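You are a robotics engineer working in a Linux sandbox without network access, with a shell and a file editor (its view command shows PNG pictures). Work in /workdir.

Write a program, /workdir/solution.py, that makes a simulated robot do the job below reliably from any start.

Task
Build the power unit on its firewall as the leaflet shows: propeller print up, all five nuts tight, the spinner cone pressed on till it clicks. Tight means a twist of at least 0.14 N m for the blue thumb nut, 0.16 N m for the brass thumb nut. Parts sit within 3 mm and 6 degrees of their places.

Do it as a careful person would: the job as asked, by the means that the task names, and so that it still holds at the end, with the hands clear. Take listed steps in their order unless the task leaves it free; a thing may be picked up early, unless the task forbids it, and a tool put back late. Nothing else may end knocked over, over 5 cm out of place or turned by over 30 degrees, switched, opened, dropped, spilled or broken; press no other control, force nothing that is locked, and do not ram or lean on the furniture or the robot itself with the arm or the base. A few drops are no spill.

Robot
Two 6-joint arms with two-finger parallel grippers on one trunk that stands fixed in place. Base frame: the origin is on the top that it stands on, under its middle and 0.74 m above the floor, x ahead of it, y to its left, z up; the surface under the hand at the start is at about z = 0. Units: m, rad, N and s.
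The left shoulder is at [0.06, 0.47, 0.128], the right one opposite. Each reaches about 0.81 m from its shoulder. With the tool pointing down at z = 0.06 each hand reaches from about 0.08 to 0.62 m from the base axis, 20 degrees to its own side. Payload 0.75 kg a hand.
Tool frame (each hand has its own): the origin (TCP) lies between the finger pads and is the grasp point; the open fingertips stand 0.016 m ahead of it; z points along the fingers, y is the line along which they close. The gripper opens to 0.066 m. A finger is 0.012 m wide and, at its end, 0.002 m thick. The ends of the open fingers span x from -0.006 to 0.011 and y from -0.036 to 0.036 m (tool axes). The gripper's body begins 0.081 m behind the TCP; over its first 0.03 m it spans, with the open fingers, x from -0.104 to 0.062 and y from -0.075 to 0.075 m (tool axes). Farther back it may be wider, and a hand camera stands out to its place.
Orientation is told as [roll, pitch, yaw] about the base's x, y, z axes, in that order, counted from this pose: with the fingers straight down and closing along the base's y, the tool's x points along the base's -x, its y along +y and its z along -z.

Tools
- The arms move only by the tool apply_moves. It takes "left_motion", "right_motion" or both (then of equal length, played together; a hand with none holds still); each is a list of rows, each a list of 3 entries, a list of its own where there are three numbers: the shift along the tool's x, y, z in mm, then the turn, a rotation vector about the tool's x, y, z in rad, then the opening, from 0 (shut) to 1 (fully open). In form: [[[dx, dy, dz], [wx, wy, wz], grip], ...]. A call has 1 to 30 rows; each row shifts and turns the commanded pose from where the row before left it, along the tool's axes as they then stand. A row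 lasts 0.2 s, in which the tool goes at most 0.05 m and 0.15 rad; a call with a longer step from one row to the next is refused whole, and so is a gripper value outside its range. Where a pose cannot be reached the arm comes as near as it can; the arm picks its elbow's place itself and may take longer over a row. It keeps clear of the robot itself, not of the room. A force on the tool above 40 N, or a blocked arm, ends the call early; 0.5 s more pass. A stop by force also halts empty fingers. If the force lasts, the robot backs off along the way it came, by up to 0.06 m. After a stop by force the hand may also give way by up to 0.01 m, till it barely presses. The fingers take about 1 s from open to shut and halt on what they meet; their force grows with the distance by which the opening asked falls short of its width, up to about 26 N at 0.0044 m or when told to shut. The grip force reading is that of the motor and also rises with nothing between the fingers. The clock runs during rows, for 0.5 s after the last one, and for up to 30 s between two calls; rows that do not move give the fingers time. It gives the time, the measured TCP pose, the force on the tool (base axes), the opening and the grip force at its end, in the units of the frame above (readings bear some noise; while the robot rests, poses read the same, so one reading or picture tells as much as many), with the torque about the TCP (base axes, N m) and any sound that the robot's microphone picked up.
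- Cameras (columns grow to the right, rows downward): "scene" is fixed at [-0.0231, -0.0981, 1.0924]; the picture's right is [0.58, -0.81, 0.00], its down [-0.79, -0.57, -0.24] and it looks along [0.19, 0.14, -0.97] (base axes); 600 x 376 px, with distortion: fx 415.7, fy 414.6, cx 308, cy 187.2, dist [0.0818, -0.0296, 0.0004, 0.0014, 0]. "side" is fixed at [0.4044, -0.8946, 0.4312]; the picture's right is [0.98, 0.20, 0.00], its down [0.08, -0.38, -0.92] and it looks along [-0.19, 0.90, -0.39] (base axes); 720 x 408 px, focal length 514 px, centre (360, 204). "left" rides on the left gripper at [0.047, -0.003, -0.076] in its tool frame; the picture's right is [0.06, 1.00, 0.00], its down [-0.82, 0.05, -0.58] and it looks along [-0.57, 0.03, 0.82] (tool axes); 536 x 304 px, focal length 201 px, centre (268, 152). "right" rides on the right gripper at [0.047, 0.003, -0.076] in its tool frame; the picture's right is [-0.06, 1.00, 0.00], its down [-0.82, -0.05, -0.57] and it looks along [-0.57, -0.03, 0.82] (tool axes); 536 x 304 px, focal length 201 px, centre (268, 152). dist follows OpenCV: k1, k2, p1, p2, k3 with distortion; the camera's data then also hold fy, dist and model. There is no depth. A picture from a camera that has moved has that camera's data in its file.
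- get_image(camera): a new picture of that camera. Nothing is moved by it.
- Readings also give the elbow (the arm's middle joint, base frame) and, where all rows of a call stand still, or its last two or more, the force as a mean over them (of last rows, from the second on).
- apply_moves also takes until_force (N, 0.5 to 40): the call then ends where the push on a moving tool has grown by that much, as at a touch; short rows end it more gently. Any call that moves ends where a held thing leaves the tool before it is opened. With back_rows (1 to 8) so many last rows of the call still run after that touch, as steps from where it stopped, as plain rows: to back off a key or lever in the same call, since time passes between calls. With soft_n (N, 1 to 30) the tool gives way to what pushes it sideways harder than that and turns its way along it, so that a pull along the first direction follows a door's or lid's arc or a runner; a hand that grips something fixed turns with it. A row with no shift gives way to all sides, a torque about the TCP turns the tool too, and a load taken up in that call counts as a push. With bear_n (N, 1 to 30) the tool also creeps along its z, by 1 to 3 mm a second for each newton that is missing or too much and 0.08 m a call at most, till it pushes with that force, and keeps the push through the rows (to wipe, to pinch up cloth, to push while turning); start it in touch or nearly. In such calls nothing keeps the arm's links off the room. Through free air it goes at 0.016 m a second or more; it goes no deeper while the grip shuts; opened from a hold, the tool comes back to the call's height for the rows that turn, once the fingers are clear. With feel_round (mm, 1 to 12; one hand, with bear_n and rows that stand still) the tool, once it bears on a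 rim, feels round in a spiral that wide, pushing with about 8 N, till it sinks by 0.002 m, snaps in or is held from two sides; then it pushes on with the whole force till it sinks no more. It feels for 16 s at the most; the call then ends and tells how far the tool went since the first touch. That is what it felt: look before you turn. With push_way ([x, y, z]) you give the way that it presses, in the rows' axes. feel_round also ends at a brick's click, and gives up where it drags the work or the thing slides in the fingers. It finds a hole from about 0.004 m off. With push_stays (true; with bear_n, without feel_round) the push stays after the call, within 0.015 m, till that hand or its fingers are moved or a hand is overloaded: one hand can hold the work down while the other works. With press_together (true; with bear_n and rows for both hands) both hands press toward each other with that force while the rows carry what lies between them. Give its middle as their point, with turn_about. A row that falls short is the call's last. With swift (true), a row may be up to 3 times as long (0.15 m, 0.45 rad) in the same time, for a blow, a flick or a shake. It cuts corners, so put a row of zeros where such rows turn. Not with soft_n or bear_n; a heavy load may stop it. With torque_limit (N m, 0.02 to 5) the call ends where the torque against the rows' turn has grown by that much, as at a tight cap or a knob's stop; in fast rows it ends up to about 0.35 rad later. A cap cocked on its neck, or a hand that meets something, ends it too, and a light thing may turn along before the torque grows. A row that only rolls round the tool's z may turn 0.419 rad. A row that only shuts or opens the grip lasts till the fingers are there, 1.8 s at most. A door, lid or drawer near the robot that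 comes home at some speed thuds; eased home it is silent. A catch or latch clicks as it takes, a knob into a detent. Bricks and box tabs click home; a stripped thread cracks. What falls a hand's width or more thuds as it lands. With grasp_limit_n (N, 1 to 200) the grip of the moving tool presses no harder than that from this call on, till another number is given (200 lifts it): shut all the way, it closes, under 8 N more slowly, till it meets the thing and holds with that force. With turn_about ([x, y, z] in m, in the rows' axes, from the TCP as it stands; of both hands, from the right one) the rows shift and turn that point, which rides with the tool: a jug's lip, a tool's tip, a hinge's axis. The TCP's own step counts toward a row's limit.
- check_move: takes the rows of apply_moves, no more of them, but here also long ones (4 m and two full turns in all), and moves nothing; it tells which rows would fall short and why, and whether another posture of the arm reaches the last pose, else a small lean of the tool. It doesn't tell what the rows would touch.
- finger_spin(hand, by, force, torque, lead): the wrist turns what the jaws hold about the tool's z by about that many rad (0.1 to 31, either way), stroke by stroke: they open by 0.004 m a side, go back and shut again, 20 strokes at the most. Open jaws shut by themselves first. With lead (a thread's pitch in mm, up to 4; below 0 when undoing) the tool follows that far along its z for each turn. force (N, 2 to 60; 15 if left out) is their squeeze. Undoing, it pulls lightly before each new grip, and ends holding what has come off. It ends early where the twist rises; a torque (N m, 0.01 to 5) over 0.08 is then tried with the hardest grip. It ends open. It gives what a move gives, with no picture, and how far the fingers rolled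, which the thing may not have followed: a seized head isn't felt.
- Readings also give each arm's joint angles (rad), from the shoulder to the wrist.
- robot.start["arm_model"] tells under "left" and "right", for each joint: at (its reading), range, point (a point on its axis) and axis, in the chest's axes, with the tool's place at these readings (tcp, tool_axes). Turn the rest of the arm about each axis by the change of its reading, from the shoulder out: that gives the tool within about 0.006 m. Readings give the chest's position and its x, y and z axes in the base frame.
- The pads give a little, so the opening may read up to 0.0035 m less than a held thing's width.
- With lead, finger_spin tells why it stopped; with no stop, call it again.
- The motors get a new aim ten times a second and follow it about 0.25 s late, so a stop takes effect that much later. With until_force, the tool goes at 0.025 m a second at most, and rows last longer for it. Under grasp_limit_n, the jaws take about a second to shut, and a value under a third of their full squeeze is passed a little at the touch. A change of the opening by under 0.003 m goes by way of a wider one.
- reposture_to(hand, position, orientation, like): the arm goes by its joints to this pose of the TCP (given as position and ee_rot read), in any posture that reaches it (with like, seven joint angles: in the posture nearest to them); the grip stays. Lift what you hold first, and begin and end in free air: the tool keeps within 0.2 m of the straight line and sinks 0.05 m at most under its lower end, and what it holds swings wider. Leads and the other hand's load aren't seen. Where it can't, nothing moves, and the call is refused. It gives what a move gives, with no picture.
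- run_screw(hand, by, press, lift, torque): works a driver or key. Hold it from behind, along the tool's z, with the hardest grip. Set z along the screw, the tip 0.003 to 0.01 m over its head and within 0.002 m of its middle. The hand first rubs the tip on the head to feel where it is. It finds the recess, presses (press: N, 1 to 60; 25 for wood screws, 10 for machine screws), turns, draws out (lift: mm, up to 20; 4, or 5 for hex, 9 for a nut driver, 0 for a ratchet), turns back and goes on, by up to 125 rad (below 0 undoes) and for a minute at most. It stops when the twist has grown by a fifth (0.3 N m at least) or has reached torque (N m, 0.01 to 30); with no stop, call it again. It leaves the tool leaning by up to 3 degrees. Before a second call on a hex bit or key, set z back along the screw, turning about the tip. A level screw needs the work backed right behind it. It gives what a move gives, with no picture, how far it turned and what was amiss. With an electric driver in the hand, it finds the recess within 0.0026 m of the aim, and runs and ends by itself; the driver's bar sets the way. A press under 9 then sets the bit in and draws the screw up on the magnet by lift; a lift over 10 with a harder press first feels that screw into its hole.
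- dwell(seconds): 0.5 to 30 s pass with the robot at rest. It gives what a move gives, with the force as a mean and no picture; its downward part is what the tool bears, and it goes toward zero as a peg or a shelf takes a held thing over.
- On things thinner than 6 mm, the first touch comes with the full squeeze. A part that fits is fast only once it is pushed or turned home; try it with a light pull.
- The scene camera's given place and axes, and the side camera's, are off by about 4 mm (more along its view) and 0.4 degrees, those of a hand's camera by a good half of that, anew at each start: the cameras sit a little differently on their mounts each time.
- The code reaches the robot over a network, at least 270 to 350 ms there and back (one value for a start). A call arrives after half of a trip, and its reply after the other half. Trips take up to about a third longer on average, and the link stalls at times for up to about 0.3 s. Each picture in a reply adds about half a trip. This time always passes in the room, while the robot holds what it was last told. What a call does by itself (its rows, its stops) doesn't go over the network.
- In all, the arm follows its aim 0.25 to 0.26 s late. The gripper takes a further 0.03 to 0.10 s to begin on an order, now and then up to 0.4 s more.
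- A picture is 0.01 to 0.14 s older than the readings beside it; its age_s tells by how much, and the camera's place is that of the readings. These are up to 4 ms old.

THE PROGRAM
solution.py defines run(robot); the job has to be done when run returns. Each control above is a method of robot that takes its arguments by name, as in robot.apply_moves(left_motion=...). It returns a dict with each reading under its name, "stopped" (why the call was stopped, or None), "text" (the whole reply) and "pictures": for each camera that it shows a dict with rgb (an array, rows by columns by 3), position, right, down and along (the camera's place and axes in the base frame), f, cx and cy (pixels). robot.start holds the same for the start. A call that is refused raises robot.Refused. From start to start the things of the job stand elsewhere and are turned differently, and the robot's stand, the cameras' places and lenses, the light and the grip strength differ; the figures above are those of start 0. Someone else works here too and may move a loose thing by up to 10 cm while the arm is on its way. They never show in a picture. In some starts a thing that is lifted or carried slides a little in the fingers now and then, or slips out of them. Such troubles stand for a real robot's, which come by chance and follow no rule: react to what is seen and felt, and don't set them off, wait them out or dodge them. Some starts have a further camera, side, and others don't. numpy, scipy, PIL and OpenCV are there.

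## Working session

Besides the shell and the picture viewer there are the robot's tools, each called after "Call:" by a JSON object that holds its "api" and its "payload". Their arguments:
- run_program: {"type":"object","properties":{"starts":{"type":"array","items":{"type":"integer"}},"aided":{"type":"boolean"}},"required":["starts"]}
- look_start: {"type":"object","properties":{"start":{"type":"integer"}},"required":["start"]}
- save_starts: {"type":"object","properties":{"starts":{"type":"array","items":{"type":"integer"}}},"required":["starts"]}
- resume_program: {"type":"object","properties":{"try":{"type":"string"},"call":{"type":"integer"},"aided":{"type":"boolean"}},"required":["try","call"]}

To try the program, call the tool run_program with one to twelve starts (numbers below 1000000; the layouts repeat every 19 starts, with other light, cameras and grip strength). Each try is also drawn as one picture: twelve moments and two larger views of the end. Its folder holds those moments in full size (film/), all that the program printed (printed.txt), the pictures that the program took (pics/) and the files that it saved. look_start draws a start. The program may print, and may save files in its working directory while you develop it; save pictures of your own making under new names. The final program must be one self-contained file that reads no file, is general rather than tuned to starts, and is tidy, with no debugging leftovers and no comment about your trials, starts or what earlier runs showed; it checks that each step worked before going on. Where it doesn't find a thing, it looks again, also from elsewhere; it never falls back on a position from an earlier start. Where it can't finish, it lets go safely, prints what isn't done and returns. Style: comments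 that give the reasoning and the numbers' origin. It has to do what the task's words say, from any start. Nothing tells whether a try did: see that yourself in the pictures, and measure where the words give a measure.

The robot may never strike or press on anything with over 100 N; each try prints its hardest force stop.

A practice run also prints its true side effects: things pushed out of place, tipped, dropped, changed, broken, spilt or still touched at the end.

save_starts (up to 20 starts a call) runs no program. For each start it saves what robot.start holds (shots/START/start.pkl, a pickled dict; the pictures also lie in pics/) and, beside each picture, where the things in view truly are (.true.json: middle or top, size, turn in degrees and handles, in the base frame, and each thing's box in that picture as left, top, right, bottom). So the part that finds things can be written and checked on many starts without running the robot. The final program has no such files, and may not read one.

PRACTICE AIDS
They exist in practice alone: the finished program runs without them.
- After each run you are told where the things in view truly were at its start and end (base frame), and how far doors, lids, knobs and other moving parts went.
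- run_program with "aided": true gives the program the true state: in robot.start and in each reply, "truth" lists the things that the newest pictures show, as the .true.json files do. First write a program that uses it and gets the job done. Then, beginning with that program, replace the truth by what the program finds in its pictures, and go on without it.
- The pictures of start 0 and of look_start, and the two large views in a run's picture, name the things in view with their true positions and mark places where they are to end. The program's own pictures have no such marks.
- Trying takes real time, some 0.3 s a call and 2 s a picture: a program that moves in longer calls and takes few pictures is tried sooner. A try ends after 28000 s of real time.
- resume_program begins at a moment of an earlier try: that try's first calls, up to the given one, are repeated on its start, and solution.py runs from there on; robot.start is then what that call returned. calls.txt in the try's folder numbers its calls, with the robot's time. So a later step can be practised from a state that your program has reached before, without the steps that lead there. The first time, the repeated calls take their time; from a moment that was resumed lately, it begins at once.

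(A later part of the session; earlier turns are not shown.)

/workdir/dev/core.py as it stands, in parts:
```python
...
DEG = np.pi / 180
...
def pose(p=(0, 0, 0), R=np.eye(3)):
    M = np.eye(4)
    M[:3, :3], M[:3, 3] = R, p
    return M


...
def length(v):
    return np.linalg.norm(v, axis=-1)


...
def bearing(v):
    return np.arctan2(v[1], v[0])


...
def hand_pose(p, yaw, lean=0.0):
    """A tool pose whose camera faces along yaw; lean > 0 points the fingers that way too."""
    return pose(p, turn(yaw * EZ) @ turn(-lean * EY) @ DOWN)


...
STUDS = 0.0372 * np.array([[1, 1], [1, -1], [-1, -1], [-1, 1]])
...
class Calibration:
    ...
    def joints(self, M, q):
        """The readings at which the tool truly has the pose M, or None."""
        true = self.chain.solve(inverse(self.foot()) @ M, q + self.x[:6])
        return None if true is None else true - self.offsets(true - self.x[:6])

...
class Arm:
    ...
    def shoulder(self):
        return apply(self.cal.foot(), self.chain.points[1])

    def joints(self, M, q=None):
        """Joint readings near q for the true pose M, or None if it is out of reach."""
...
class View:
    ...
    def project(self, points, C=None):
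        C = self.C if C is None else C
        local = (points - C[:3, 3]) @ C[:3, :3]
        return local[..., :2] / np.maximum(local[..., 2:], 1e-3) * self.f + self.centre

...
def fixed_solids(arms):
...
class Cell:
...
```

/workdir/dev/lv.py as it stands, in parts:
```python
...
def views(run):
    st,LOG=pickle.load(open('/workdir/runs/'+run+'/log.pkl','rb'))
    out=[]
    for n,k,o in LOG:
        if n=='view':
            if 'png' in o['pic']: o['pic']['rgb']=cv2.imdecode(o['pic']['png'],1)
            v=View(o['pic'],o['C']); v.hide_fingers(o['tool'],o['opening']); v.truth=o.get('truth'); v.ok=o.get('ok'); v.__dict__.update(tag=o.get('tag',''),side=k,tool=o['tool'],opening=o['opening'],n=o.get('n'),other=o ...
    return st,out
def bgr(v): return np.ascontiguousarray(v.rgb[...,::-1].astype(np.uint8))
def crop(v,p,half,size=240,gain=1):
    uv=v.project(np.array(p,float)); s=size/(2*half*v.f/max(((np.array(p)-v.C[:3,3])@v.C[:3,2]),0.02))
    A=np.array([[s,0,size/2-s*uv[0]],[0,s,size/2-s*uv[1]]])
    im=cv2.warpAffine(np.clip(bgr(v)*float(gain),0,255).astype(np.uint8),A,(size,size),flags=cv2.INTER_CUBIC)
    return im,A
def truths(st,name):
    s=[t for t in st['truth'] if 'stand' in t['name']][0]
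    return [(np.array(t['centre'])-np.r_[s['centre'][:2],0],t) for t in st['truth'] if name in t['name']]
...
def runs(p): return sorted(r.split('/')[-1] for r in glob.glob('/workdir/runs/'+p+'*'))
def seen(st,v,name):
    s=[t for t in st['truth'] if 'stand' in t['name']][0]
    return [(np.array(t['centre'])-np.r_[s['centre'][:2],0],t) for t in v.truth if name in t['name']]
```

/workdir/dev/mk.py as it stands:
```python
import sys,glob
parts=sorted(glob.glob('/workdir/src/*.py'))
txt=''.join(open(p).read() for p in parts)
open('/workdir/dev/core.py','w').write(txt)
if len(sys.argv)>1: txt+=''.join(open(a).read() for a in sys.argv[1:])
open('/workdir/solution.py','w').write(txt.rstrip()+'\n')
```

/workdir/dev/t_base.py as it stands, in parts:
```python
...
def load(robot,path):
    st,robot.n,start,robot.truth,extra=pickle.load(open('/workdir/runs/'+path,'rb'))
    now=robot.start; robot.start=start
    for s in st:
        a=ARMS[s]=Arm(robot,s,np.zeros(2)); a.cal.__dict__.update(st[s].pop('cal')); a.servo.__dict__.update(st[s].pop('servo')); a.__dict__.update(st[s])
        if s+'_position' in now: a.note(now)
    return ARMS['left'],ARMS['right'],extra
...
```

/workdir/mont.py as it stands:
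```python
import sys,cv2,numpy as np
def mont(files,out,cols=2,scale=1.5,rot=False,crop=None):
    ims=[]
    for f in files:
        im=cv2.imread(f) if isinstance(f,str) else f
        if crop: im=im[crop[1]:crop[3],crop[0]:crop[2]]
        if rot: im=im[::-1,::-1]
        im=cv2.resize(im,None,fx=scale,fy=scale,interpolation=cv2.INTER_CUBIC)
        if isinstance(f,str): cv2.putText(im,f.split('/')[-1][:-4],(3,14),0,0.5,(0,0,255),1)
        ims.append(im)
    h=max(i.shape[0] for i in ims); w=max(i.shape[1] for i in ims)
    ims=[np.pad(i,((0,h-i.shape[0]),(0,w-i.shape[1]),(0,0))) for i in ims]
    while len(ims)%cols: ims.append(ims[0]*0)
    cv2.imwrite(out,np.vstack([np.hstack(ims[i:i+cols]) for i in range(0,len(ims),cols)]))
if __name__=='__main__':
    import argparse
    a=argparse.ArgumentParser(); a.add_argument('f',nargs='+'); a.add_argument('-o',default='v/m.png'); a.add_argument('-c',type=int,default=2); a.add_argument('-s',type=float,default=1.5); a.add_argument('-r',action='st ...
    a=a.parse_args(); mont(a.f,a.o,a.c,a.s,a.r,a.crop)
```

View /workdir/start0/pics/000_scene.png

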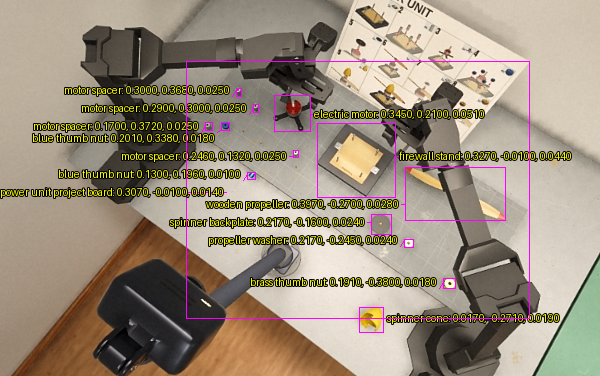

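```bash
cd /workdir; cat > dev/d1.py <<'E'
from lv import *
st,V=views(sys.argv[1])
S=[v for v in V if v.tag.startswith(sys.argv[2])]
print(len(V),len(S))
a=int(sys.argv[3]); mont([bgr(v) for v in S[a:a+12]],'v/m.png',3,1.0)
E
timeout 100 python3 dev/d1.py 013_start19 survey 2
```

```text
72 32
```

View /workdir/v/m.png

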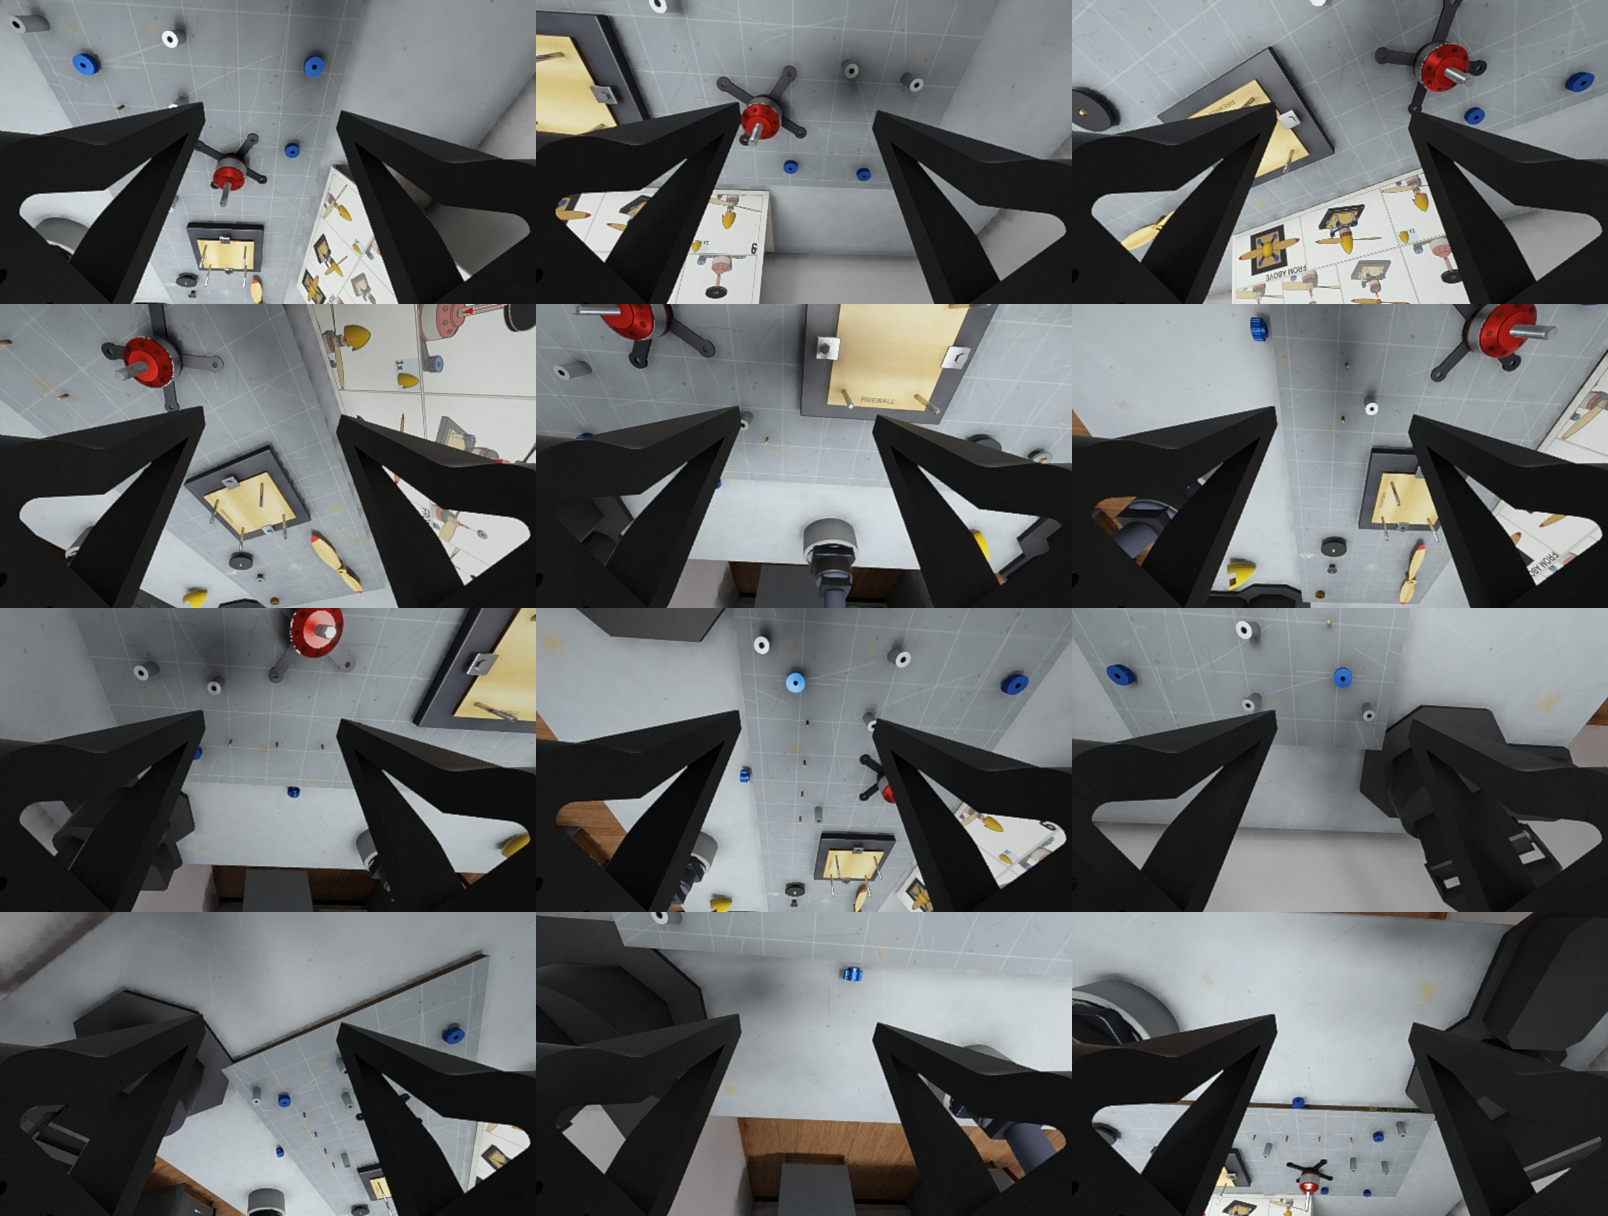

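```bash
cd /workdir; python3 dev/mk.py dev/t_dbg.py dev/t_col.py
```

```text
(no output)
```

Call:
{"api": "run_program", "payload": {"starts": [20,32,33,34,35,36,37], "aided": true}}

```text
start 20: the program ran to its end; ended at 359 s after 153 calls; force stops 0; side effects: none; picture: runs/014_start20/film.png
truly, at the start (base frame, m): motor spacer middle [0.167, 0.084, 0.013], turned -137.0 degrees; motor spacer middle [0.195, 0.402, 0.025], turned 95.0 degrees; motor spacer middle [0.519, 0.35, 0.025], turned -106.0 degrees; motor spacer middle [0.395, -0.143, 0.025], turned 50.0 degrees; electric motor middle [0.462, 0.259, 0.051], turned 163.0 degrees; spinner backplate middle [0.267, -0.11, 0.024], turned -90.0 degrees; wooden propeller middle [0.447, -0.22, 0.028], turned -84.0 degrees; propeller washer middle [0.267, -0.195, 0.024], turned -90.0 degrees; blue thumb nut middle [0.309, 0.296, 0.018], turned -145.0 degrees; blue thumb nut middle [0.491, 0.422, 0.018], turned 153.0 degrees; blue thumb nut middle [0.257, 0.21, 0.018], turned 113.0 degrees; blue thumb nut middle [0.248, 0.296, 0.018], turned -20.0 degrees; brass thumb nut middle [0.383, -0.399, 0.018], turned -74.0 degrees; spinner cone middle [0.167, -0.218, 0.028], turned -2.0 degrees; firewall stand middle [0.377, 0.04, 0.044], turned -90.0 degrees; power unit project board middle [0.357, 0.04, 0.014], turned -90.0 degrees
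truly, at the end (base frame, m): motor spacer middle [0.068, 0.096, 0.013], turned -138.0 degrees; motor spacer middle [0.195, 0.402, 0.025], turned 95.0 degrees; motor spacer middle [0.519, 0.35, 0.025], turned -106.0 degrees; motor spacer middle [0.395, -0.143, 0.025], turned 50.0 degrees; electric motor middle [0.462, 0.259, 0.051], turned 163.0 degrees; spinner backplate middle [0.267, -0.11, 0.024], turned -90.0 degrees; wooden propeller middle [0.447, -0.22, 0.028], turned -84.0 degrees; propeller washer middle [0.267, -0.195, 0.024], turned -90.0 degrees; blue thumb nut middle [0.309, 0.296, 0.018], turned -145.0 degrees; blue thumb nut middle [0.491, 0.422, 0.018], turned 153.0 degrees; blue thumb nut middle [0.257, 0.21, 0.018], turned 113.0 degrees; blue thumb nut middle [0.248, 0.296, 0.018], turned -20.0 degrees; brass thumb nut middle [0.383, -0.399, 0.018], turned -74.0 degrees; spinner cone middle [0.167, -0.218, 0.028], turned -2.0 degrees; white signal plug middle [0.387, -0.742, 0.005], turned -90.0 degrees; white signal lead middle [0.281, -0.77, 0.002]

start 32: the program ran to its end; ended at 374 s after 154 calls; force stops 0; side effects: none; picture: runs/014_start32/film.png
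truly, at the start (base frame, m): motor spacer middle [0.211, 0.231, 0.025], turned 46.0 degrees; motor spacer middle [0.405, 0.318, 0.025], turned -166.0 degrees; motor spacer middle [0.52, 0.326, 0.025], turned -96.0 degrees; motor spacer middle [0.377, -0.059, 0.025], turned 95.0 degrees; electric motor middle [0.271, 0.498, 0.051], turned 37.0 degrees; spinner backplate middle [0.267, -0.06, 0.024], turned -90.0 degrees; wooden propeller middle [0.447, -0.17, 0.028], turned -84.0 degrees; propeller washer middle [0.267, -0.145, 0.024], turned -90.0 degrees; blue thumb nut middle [0.183, 0.189, 0.009], turned -86.0 degrees; blue thumb nut middle [0.485, 0.223, 0.018], turned -153.0 degrees; blue thumb nut middle [0.417, 0.404, 0.018], turned -4.0 degrees; blue thumb nut middle [0.532, 0.414, 0.009], turned -168.0 degrees; brass thumb nut middle [0.362, -0.167, 0.018], turned 129.0 degrees; spinner cone middle [0.067, -0.068, 0.019], turned -4.0 degrees; firewall stand middle [0.377, 0.09, 0.044], turned -90.0 degrees; power unit project board middle [0.357, 0.09, 0.014], turned -90.0 degrees
truly, at the end (base frame, m): motor spacer middle [0.211, 0.231, 0.025], turned 46.0 degrees; motor spacer middle [0.405, 0.318, 0.025], turned -166.0 degrees; motor spacer middle [0.52, 0.326, 0.025], turned -96.0 degrees; motor spacer middle [0.377, -0.059, 0.025], turned 95.0 degrees; electric motor middle [0.271, 0.498, 0.051], turned 37.0 degrees; spinner backplate middle [0.267, -0.06, 0.024], turned -90.0 degrees; wooden propeller middle [0.447, -0.17, 0.028], turned -84.0 degrees; propeller washer middle [0.267, -0.145, 0.024], turned -90.0 degrees; blue thumb nut middle [0.183, 0.189, 0.009], turned -86.0 degrees; blue thumb nut middle [0.485, 0.223, 0.018], turned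 -153.0 degrees; blue thumb nut middle [0.417, 0.404, 0.018], turned -4.0 degrees; blue thumb nut middle [0.532, 0.414, 0.009], turned -168.0 degrees; brass thumb nut middle [0.362, -0.167, 0.018], turned 129.0 degrees; spinner cone middle [0.067, -0.068, 0.019], turned -4.0 degrees; white signal plug middle [0.387, -0.692, 0.005], turned -90.0 degrees; white signal lead middle [0.281, -0.72, 0.002]

start 33: the program ran to its end; ended at 356 s after 153 calls; force stops 0; side effects: none; picture: runs/014_start33/film.png
truly, at the start (base frame, m): motor spacer middle [0.216, 0.139, 0.025], turned 109.0 degrees; motor spacer middle [0.29, 0.386, 0.025], turned -148.0 degrees; motor spacer middle [0.196, -0.067, 0.025], turned 180.0 degrees; motor spacer middle [0.306, 0.174, 0.025], turned 36.0 degrees; electric motor middle [0.231, 0.031, 0.051], turned -16.0 degrees; spinner backplate middle [0.267, -0.16, 0.024], turned -90.0 degrees; wooden propeller middle [0.447, -0.27, 0.028], turned -84.0 degrees; propeller washer middle [0.267, -0.245, 0.024], turned -90.0 degrees; blue thumb nut middle [0.209, 0.2, 0.018], turned 158.0 degrees; blue thumb nut middle [0.347, 0.233, 0.018], turned -8.0 degrees; blue thumb nut middle [0.473, 0.399, 0.018], turned -26.0 degrees; blue thumb nut middle [0.396, 0.18, 0.018], turned 177.0 degrees; brass thumb nut middle [0.357, -0.217, 0.018], turned 35.0 degrees; spinner cone middle [0.276, -0.445, 0.04], turned -60.0 degrees; firewall stand middle [0.377, -0.01, 0.044], turned -90.0 degrees; power unit project board middle [0.357, -0.01, 0.014], turned -90.0 degrees
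truly, at the end (base frame, m): motor spacer middle [0.216, 0.139, 0.025], turned 109.0 degrees; motor spacer middle [0.29, 0.386, 0.025], turned -148.0 degrees; motor spacer middle [0.196, -0.067, 0.025], turned 180.0 degrees; motor spacer middle [0.306, 0.174, 0.025], turned 36.0 degrees; electric motor middle [0.231, 0.031, 0.051], turned -16.0 degrees; spinner backplate middle [0.267, -0.16, 0.024], turned -90.0 degrees; wooden propeller middle [0.447, -0.27, 0.028], turned -84.0 degrees; propeller washer middle [0.267, -0.245, 0.024], turned -90.0 degrees; blue thumb nut middle [0.209, 0.2, 0.018], turned 158.0 degrees; blue thumb nut middle [0.347, 0.233, 0.018], turned -8.0 degrees; blue thumb nut middle [0.473, 0.399, 0.018], turned -26.0 degrees; blue thumb nut middle [0.396, 0.18, 0.018], turned 177.0 degrees; brass thumb nut middle [0.357, -0.217, 0.018], turned 35.0 degrees; spinner cone middle [0.276, -0.445, 0.04], turned -60.0 degrees; white signal plug middle [0.387, -0.792, 0.005], turned -90.0 degrees; white signal lead middle [0.28, -0.82, 0.002]

start 34: the program ran to its end; ended at 382 s after 154 calls; force stops 0; side effects: none; picture: runs/014_start34/film.png
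truly, at the start (base frame, m): motor spacer middle [0.173, 0.214, 0.006], turned 90.0 degrees; motor spacer middle [0.184, 0.353, 0.013], turned -46.0 degrees; motor spacer middle [0.244, 0.382, 0.025], turned -101.0 degrees; motor spacer middle [0.52, 0.124, 0.025], turned -152.0 degrees; electric motor middle [0.479, 0.238, 0.051], turned 7.0 degrees; spinner backplate middle [0.267, -0.06, 0.024], turned -90.0 degrees; wooden propeller middle [0.447, -0.17, 0.028], turned -84.0 degrees; propeller washer middle [0.267, -0.145, 0.024], turned -90.0 degrees; blue thumb nut middle [0.231, 0.419, 0.018], turned 156.0 degrees; blue thumb nut middle [0.307, 0.281, 0.018], turned 94.0 degrees; blue thumb nut middle [0.472, 0.104, 0.018], turned 96.0 degrees; blue thumb nut middle [0.406, 0.371, 0.018], turned -43.0 degrees; brass thumb nut middle [0.352, -0.044, 0.018], turned -176.0 degrees; spinner cone middle [0.362, -0.156, 0.04], turned 168.0 degrees; firewall stand middle [0.377, 0.09, 0.044], turned -90.0 degrees; power unit project board middle [0.357, 0.09, 0.014], turned -90.0 degrees
truly, at the end (base frame, m): motor spacer middle [0.173, 0.214, 0.006], turned 90.0 degrees; motor spacer middle [0.184, 0.353, 0.013], turned -46.0 degrees; motor spacer middle [0.244, 0.382, 0.025], turned -101.0 degrees; motor spacer middle [0.52, 0.124, 0.025], turned -152.0 degrees; electric motor middle [0.479, 0.238, 0.051], turned 7.0 degrees; spinner backplate middle [0.267, -0.06, 0.024], turned -90.0 degrees; wooden propeller middle [0.447, -0.17, 0.028], turned -84.0 degrees; propeller washer middle [0.267, -0.145, 0.024], turned -90.0 degrees; blue thumb nut middle [0.231, 0.419, 0.018], turned 156.0 degrees; blue thumb nut middle [0.307, 0.281, 0.018], turned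 94.0 degrees; blue thumb nut middle [0.472, 0.104, 0.018], turned 96.0 degrees; blue thumb nut middle [0.406, 0.371, 0.018], turned -43.0 degrees; brass thumb nut middle [0.352, -0.044, 0.018], turned -176.0 degrees; spinner cone middle [0.362, -0.156, 0.04], turned 168.0 degrees; white signal plug middle [0.387, -0.692, 0.005], turned -90.0 degrees; white signal lead middle [0.28, -0.72, 0.002]

start 35: the program ran to its end; ended at 371 s after 155 calls; force stops 0; side effects: none; picture: runs/014_start35/film.png
truly, at the start (base frame, m): motor spacer middle [0.12, 0.104, 0.013], turned -90.0 degrees; motor spacer middle [0.311, 0.427, 0.025], turned -114.0 degrees; motor spacer middle [0.132, -0.032, 0.013], turned 8.0 degrees; motor spacer middle [0.131, -0.212, 0.013], turned -128.0 degrees; electric motor middle [0.463, 0.272, 0.051], turned 170.0 degrees; spinner backplate middle [0.217, -0.16, 0.024], turned -90.0 degrees; wooden propeller middle [0.397, -0.27, 0.028], turned -84.0 degrees; propeller washer middle [0.217, -0.245, 0.024], turned -90.0 degrees; blue thumb nut middle [0.483, 0.393, 0.006], turned -177.0 degrees; blue thumb nut middle [0.175, 0.255, 0.018], turned 84.0 degrees; blue thumb nut middle [0.255, 0.268, 0.018], turned -107.0 degrees; blue thumb nut middle [0.196, 0.186, 0.018], turned -130.0 degrees; brass thumb nut middle [0.322, -0.215, 0.018], turned 140.0 degrees; spinner cone middle [0.382, -0.571, 0.019], turned 104.0 degrees; firewall stand middle [0.327, -0.01, 0.044], turned -90.0 degrees; power unit project board middle [0.307, -0.01, 0.014], turned -90.0 degrees
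truly, at the end (base frame, m): motor spacer middle [0.12, 0.104, 0.013], turned -90.0 degrees; motor spacer middle [0.311, 0.427, 0.025], turned -114.0 degrees; motor spacer middle [0.132, -0.032, 0.013], turned 8.0 degrees; motor spacer middle [0.131, -0.212, 0.013], turned -128.0 degrees; electric motor middle [0.463, 0.272, 0.051], turned 170.0 degrees; spinner backplate middle [0.217, -0.16, 0.024], turned -90.0 degrees; wooden propeller middle [0.397, -0.27, 0.028], turned -84.0 degrees; propeller washer middle [0.217, -0.245, 0.024], turned -90.0 degrees; blue thumb nut middle [0.483, 0.393, 0.006], turned -177.0 degrees; blue thumb nut middle [0.175, 0.255, 0.018], turned 84.0 degrees; blue thumb nut middle [0.255, 0.268, 0.018], turned -107.0 degrees; blue thumb nut middle [0.196, 0.186, 0.018], turned -130.0 degrees; brass thumb nut middle [0.322, -0.215, 0.018], turned 140.0 degrees; spinner cone middle [0.382, -0.571, 0.019], turned 104.0 degrees; white signal plug middle [0.337, -0.792, 0.005], turned -90.0 degrees

start 36: the program ran to its end; ended at 354 s after 149 calls; force stops 0; side effects: none; picture: runs/014_start36/film.png
truly, at the start (base frame, m): motor spacer middle [0.344, 0.313, 0.025], turned 8.0 degrees; motor spacer middle [0.501, 0.296, 0.025], turned 165.0 degrees; motor spacer middle [0.237, -0.037, 0.025], turned 93.0 degrees; motor spacer middle [0.359, -0.222, 0.025], turned 137.0 degrees; electric motor middle [0.252, 0.344, 0.051], turned 2.0 degrees; spinner backplate middle [0.267, -0.21, 0.024], turned -90.0 degrees; wooden propeller middle [0.447, -0.32, 0.028], turned -84.0 degrees; propeller washer middle [0.267, -0.295, 0.024], turned -90.0 degrees; blue thumb nut middle [0.269, 0.019, 0.018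], turned -39.0 degrees; blue thumb nut middle [0.287, 0.135, 0.018], turned 54.0 degrees; blue thumb nut middle [0.227, 0.227, 0.018], turned -137.0 degrees; blue thumb nut middle [0.248, 0.096, 0.018], turned 85.0 degrees; brass thumb nut middle [0.219, -0.087, 0.018], turned 133.0 degrees; spinner cone middle [0.237, -0.457, 0.04], turned -73.0 degrees; firewall stand middle [0.377, -0.06, 0.044], turned -90.0 degrees; power unit project board middle [0.357, -0.06, 0.014], turned -90.0 degrees
truly, at the end (base frame, m): motor spacer middle [0.344, 0.313, 0.025], turned 8.0 degrees; motor spacer middle [0.501, 0.296, 0.025], turned 165.0 degrees; motor spacer middle [0.237, -0.037, 0.025], turned 93.0 degrees; motor spacer middle [0.359, -0.222, 0.025], turned 137.0 degrees; electric motor middle [0.252, 0.344, 0.051], turned 2.0 degrees; spinner backplate middle [0.267, -0.21, 0.024], turned -90.0 degrees; wooden propeller middle [0.447, -0.32, 0.028], turned -84.0 degrees; propeller washer middle [0.267, -0.295, 0.024], turned -90.0 degrees; blue thumb nut middle [0.269, 0.019, 0.018], turned -39.0 degrees; blue thumb nut middle [0.287, 0.135, 0.018], turned 54.0 degrees; blue thumb nut middle [0.227, 0.227, 0.018], turned -137.0 degrees; blue thumb nut middle [0.248, 0.096, 0.018], turned 85.0 degrees; brass thumb nut middle [0.219, -0.087, 0.018], turned 133.0 degrees; spinner cone middle [0.237, -0.457, 0.04], turned -73.0 degrees; firewall stand middle [0.377, -0.06, 0.044], turned -90.0 degrees; power unit project board middle [0.357, -0.06, 0.014], turned -90.0 degrees

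start 37: the program ran to its end; ended at 345 s after 147 calls; force stops 0; side effects: none; picture: runs/014_start37/film.png
truly, at the start (base frame, m): motor spacer middle [0.182, -0.012, 0.013], turned -135.0 degrees; motor spacer middle [0.31, 0.144, 0.025], turned 100.0 degrees; motor spacer middle [0.193, -0.125, 0.025], turned 176.0 degrees; motor spacer middle [0.193, -0.224, 0.025], turned 176.0 degrees; electric motor middle [0.201, 0.061, 0.051], turned 175.0 degrees; spinner backplate middle [0.267, -0.21, 0.024], turned -90.0 degrees; wooden propeller middle [0.447, -0.32, 0.028], turned -84.0 degrees; propeller washer middle [0.267, -0.295, 0.024], turned -90.0 degrees; blue thumb nut middle [0.308, 0.069, 0.018], turned 30.0 degrees; blue thumb nut middle [0.47, 0.372, 0.018], turned -101.0 degrees; blue thumb nut middle [0.334, 0.336, 0.018], turned 138.0 degrees; blue thumb nut middle [0.384, 0.322, 0.018], turned -82.0 degrees; brass thumb nut middle [0.207, -0.337, 0.018], turned 178.0 degrees; spinner cone middle [0.302, -0.414, 0.04], turned 111.0 degrees; firewall stand middle [0.377, -0.06, 0.044], turned -90.0 degrees; power unit project board middle [0.357, -0.06, 0.014], turned -90.0 degrees
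truly, at the end (base frame, m): motor spacer middle [0.182, -0.012, 0.013], turned -135.0 degrees; motor spacer middle [0.31, 0.144, 0.025], turned 100.0 degrees; motor spacer middle [0.193, -0.125, 0.025], turned 176.0 degrees; motor spacer middle [0.193, -0.224, 0.025], turned 176.0 degrees; electric motor middle [0.201, 0.061, 0.051], turned 175.0 degrees; spinner backplate middle [0.267, -0.21, 0.024], turned -90.0 degrees; wooden propeller middle [0.447, -0.32, 0.028], turned -84.0 degrees; propeller washer middle [0.267, -0.295, 0.024], turned -90.0 degrees; blue thumb nut middle [0.308, 0.069, 0.018], turned 30.0 degrees; blue thumb nut middle [0.47, 0.372, 0.018], turned -101.0 degrees; blue thumb nut middle [0.334, 0.336, 0.018], turned 138.0 degrees; blue thumb nut middle [0.384, 0.322, 0.018], turned -82.0 degrees; brass thumb nut middle [0.207, -0.337, 0.018], turned 178.0 degrees; spinner cone middle [0.302, -0.414, 0.04], turned 111.0 degrees; firewall stand middle [0.377, -0.06, 0.044], turned -90.0 degrees; power unit project board middle [0.357, -0.06, 0.014], turned -90.0 degrees
```

```bash
cd /workdir; cat > dev/d2.py <<'E'
from lv import *
name,half=sys.argv[1],float(sys.argv[2]); odd=len(sys.argv)>3
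ims=[]
for r in runs('013')+runs('014'):
    st,V=views(r); k=0
    for v in V:
        if name in v.tag:
            c=min(seen(st,v,name) or truths(st,name),key=lambda c:length(v.project(c[0])-[268,90]))
            if odd and c[1]['tilt']<3: continue
            if not odd and (k>=3): continue
            k+=1
            im,A=crop(v,c[0],half,150); cv2.putText(im,'%s t%d'%(r[-2:],c[1]['tilt']),(2,12),0,0.4,(0,0,255)); ims.append(im)
mont(ims[:60],'v/m.png',10,1.0)
E
timeout 200 python3 dev/d2.py spacer 0.024; cp v/m.png v/m1.png;  timeout 200 python3 dev/d2.py nut 0.02 odd; cp v/m.png v/m2.png
```

```text
(no output)
```

View /workdir/v/m1.png

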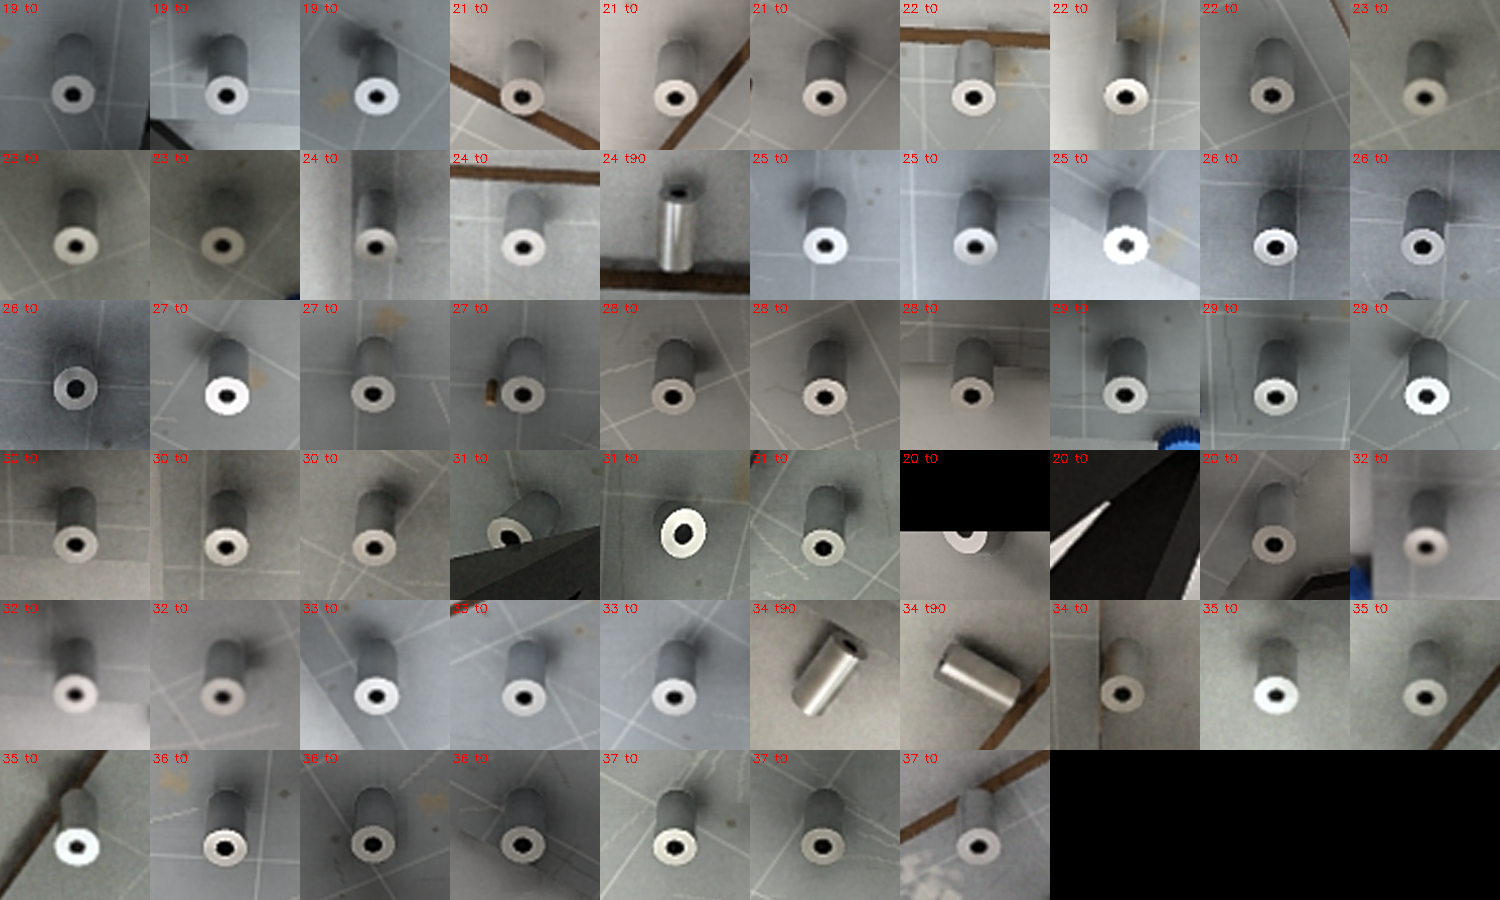

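View /workdir/v/m2.png

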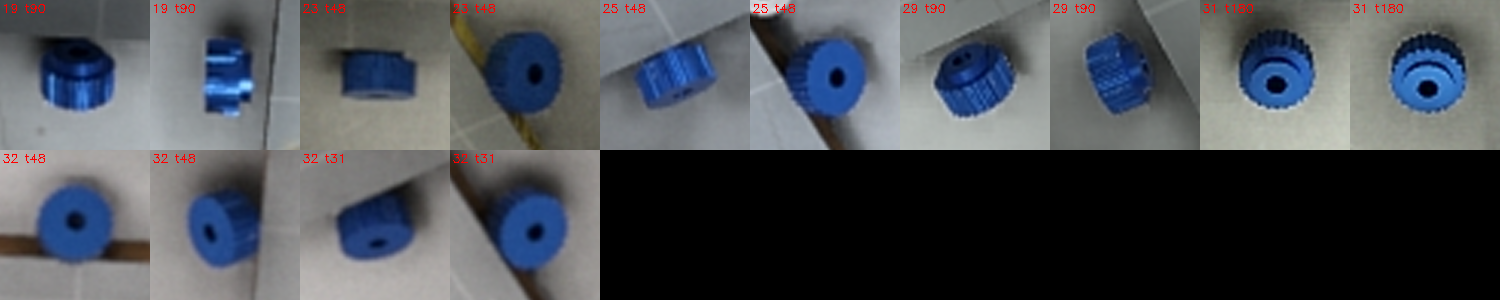

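```bash
cd /workdir; cat >> dev/lv.py <<'E'
def cell_for(st):
    class R: start=st
    c=Cell(R); s=[t for t in st['truth'] if 'stand' in t['name']][0]['centre']
    for a in c.arms: a.cal.x[6:8]=-np.array(s[:2])
    c.fixed=fixed_solids(c.arms); return c
ALL=lambda: runs('013')+runs('014')
E
cat > dev/d3.py <<'E'
from lv import *
for r in ALL():
    st,LOG=pickle.load(open('/workdir/runs/'+r+'/log.pkl','rb')); c=cell_for(st)
    def need(a,p,el):
        for lean in range(0,50):
            M=hand_pose(p,bearing(p-a.shoulder),lean*DEG)@pose([0,0,-0.012]); q=a.joints(M)
            if q is not None and q[2]>el: return lean
    print(r[-2:],int(r[-2:])%19,[a.shoulder.round(3) for a in c.arms],*[' '.join('%2d/%2d'%(need(a,np.r_[xy,z],.35),need(a,np.r_[xy,z+0.03],.5)) for xy,z in [(s,0.076) for s in STUDS]+[((0,0),0.137)])+' |' for a in c.arms])
E
timeout 280 python3 dev/d3.py; timeout 100 python3 dev/d2.py cone 0.05;  cp v/m.png v/m1.png
```

```text
19 0 [array([-0.27,  0.48,  0.13]), array([-0.27, -0.46,  0.13])]  0/ 0  5/ 9  0/ 0  0/ 0  0/ 2 |  1/ 4  0/ 0  0/ 0  0/ 0  0/ 0 |
21 2 [array([-0.27,  0.48,  0.13]), array([-0.27, -0.46,  0.13])]  0/ 0  5/ 9  0/ 0  0/ 0  0/ 2 |  1/ 4  0/ 0  0/ 0  0/ 0  0/ 0 |
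22 3 [array([-0.27,  0.48,  0.13]), array([-0.27, -0.46,  0.13])]  0/ 0  5/ 9  0/ 0  0/ 0  0/ 2 |  1/ 4  0/ 0  0/ 0  0/ 0  0/ 0 |
23 4 [array([-0.27,  0.48,  0.13]), array([-0.27, -0.46,  0.13])]  0/ 0  5/ 9  0/ 0  0/ 0  0/ 2 |  1/ 5  0/ 0  0/ 0  0/ 0  0/ 0 |
24 5 [array([-0.32,  0.53,  0.13]), array([-0.32, -0.41,  0.13])]  7/11 23/27 14/17  0/ 0 15/19 |  0/ 1  0/ 0  0/ 0  0/ 0  0/ 0 |
25 6 [array([-0.27,  0.48,  0.13]), array([-0.27, -0.46,  0.13])]  0/ 0  5/ 9  0/ 0  0/ 0  0/ 2 |  1/ 4  0/ 0  0/ 0  0/ 0  0/ 0 |
26 7 [array([-0.32,  0.43,  0.13]), array([-0.32, -0.51,  0.13])]  0/ 0  2/ 5  0/ 0  0/ 0  0/ 0 | 19/22  3/ 7  0/ 0  9/13 11/15 |
27 8 [array([-0.27,  0.48,  0.13]), array([-0.27, -0.46,  0.13])]  0/ 0  5/ 9  0/ 0  0/ 0  0/ 2 |  1/ 5  0/ 0  0/ 0  0/ 0  0/ 0 |
28 9 [array([-0.32,  0.53,  0.13]), array([-0.32, -0.41,  0.13])]  7/11 23/27 14/17  0/ 0 15/19 |  0/ 1  0/ 0  0/ 0  0/ 0  0/ 0 |
29 10 [array([-0.27,  0.43,  0.13]), array([-0.27, -0.51,  0.13])]  0/ 0  0/ 0  0/ 0  0/ 0  0/ 0 | 12/16  0/ 0  0/ 0  3/ 7  4/ 9 |
30 11 [array([-0.27,  0.43,  0.13]), array([-0.27, -0.51,  0.13])]  0/ 0  0/ 0  0/ 0  0/ 0  0/ 0 | 12/16  0/ 0  0/ 0  3/ 7  4/ 9 |
31 12 [array([-0.32,  0.53,  0.13]), array([-0.32, -0.41,  0.13])]  7/11 23/27 14/17  0/ 0 15/19 |  0/ 1  0/ 0  0/ 0  0/ 0  0/ 0 |
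20 1 [array([-0.32,  0.43,  0.13]), array([-0.32, -0.51,  0.13])]  0/ 0  2/ 5  0/ 0  0/ 0  0/ 0 | 19/22  3/ 7  0/ 0  9/13 11/15 |
32 13 [array([-0.32,  0.38,  0.13]), array([-0.32, -0.56,  0.13])]  0/ 0  0/ 0  0/ 0  0/ 0  0/ 0 | 30/34 13/17  3/ 7 21/24 22/26 |
33 14 [array([-0.32,  0.48,  0.13]), array([-0.32, -0.46,  0.13])]  0/ 0 12/16  2/ 6  0/ 0  4/ 9 |  8/12  0/ 0  0/ 0  0/ 1  0/ 4 |
34 15 [array([-0.32,  0.38,  0.13]), array([-0.32, -0.56,  0.13])]  0/ 0  0/ 0  0/ 0  0/ 0  0/ 0 | 30/34 14/17  3/ 7 21/24 22/26 |
35 16 [array([-0.27,  0.48,  0.13]), array([-0.27, -0.46,  0.13])]  0/ 0  5/ 9  0/ 0  0/ 0  0/ 2 |  1/ 5  0/ 0  0/ 0  0/ 0  0/ 0 |
36 17 [array([-0.32,  0.53,  0.13]), array([-0.32, -0.41,  0.13])]  7/11 23/27 14/17  0/ 0 15/19 |  0/ 1  0/ 0  0/ 0  0/ 0  0/ 0 |
37 18 [array([-0.32,  0.53,  0.13]), array([-0.32, -0.41,  0.13])]  7/11 23/27 14/17  0/ 0 15/19 |  0/ 1  0/ 0  0/ 0  0/ 0  0/ 0 |
```

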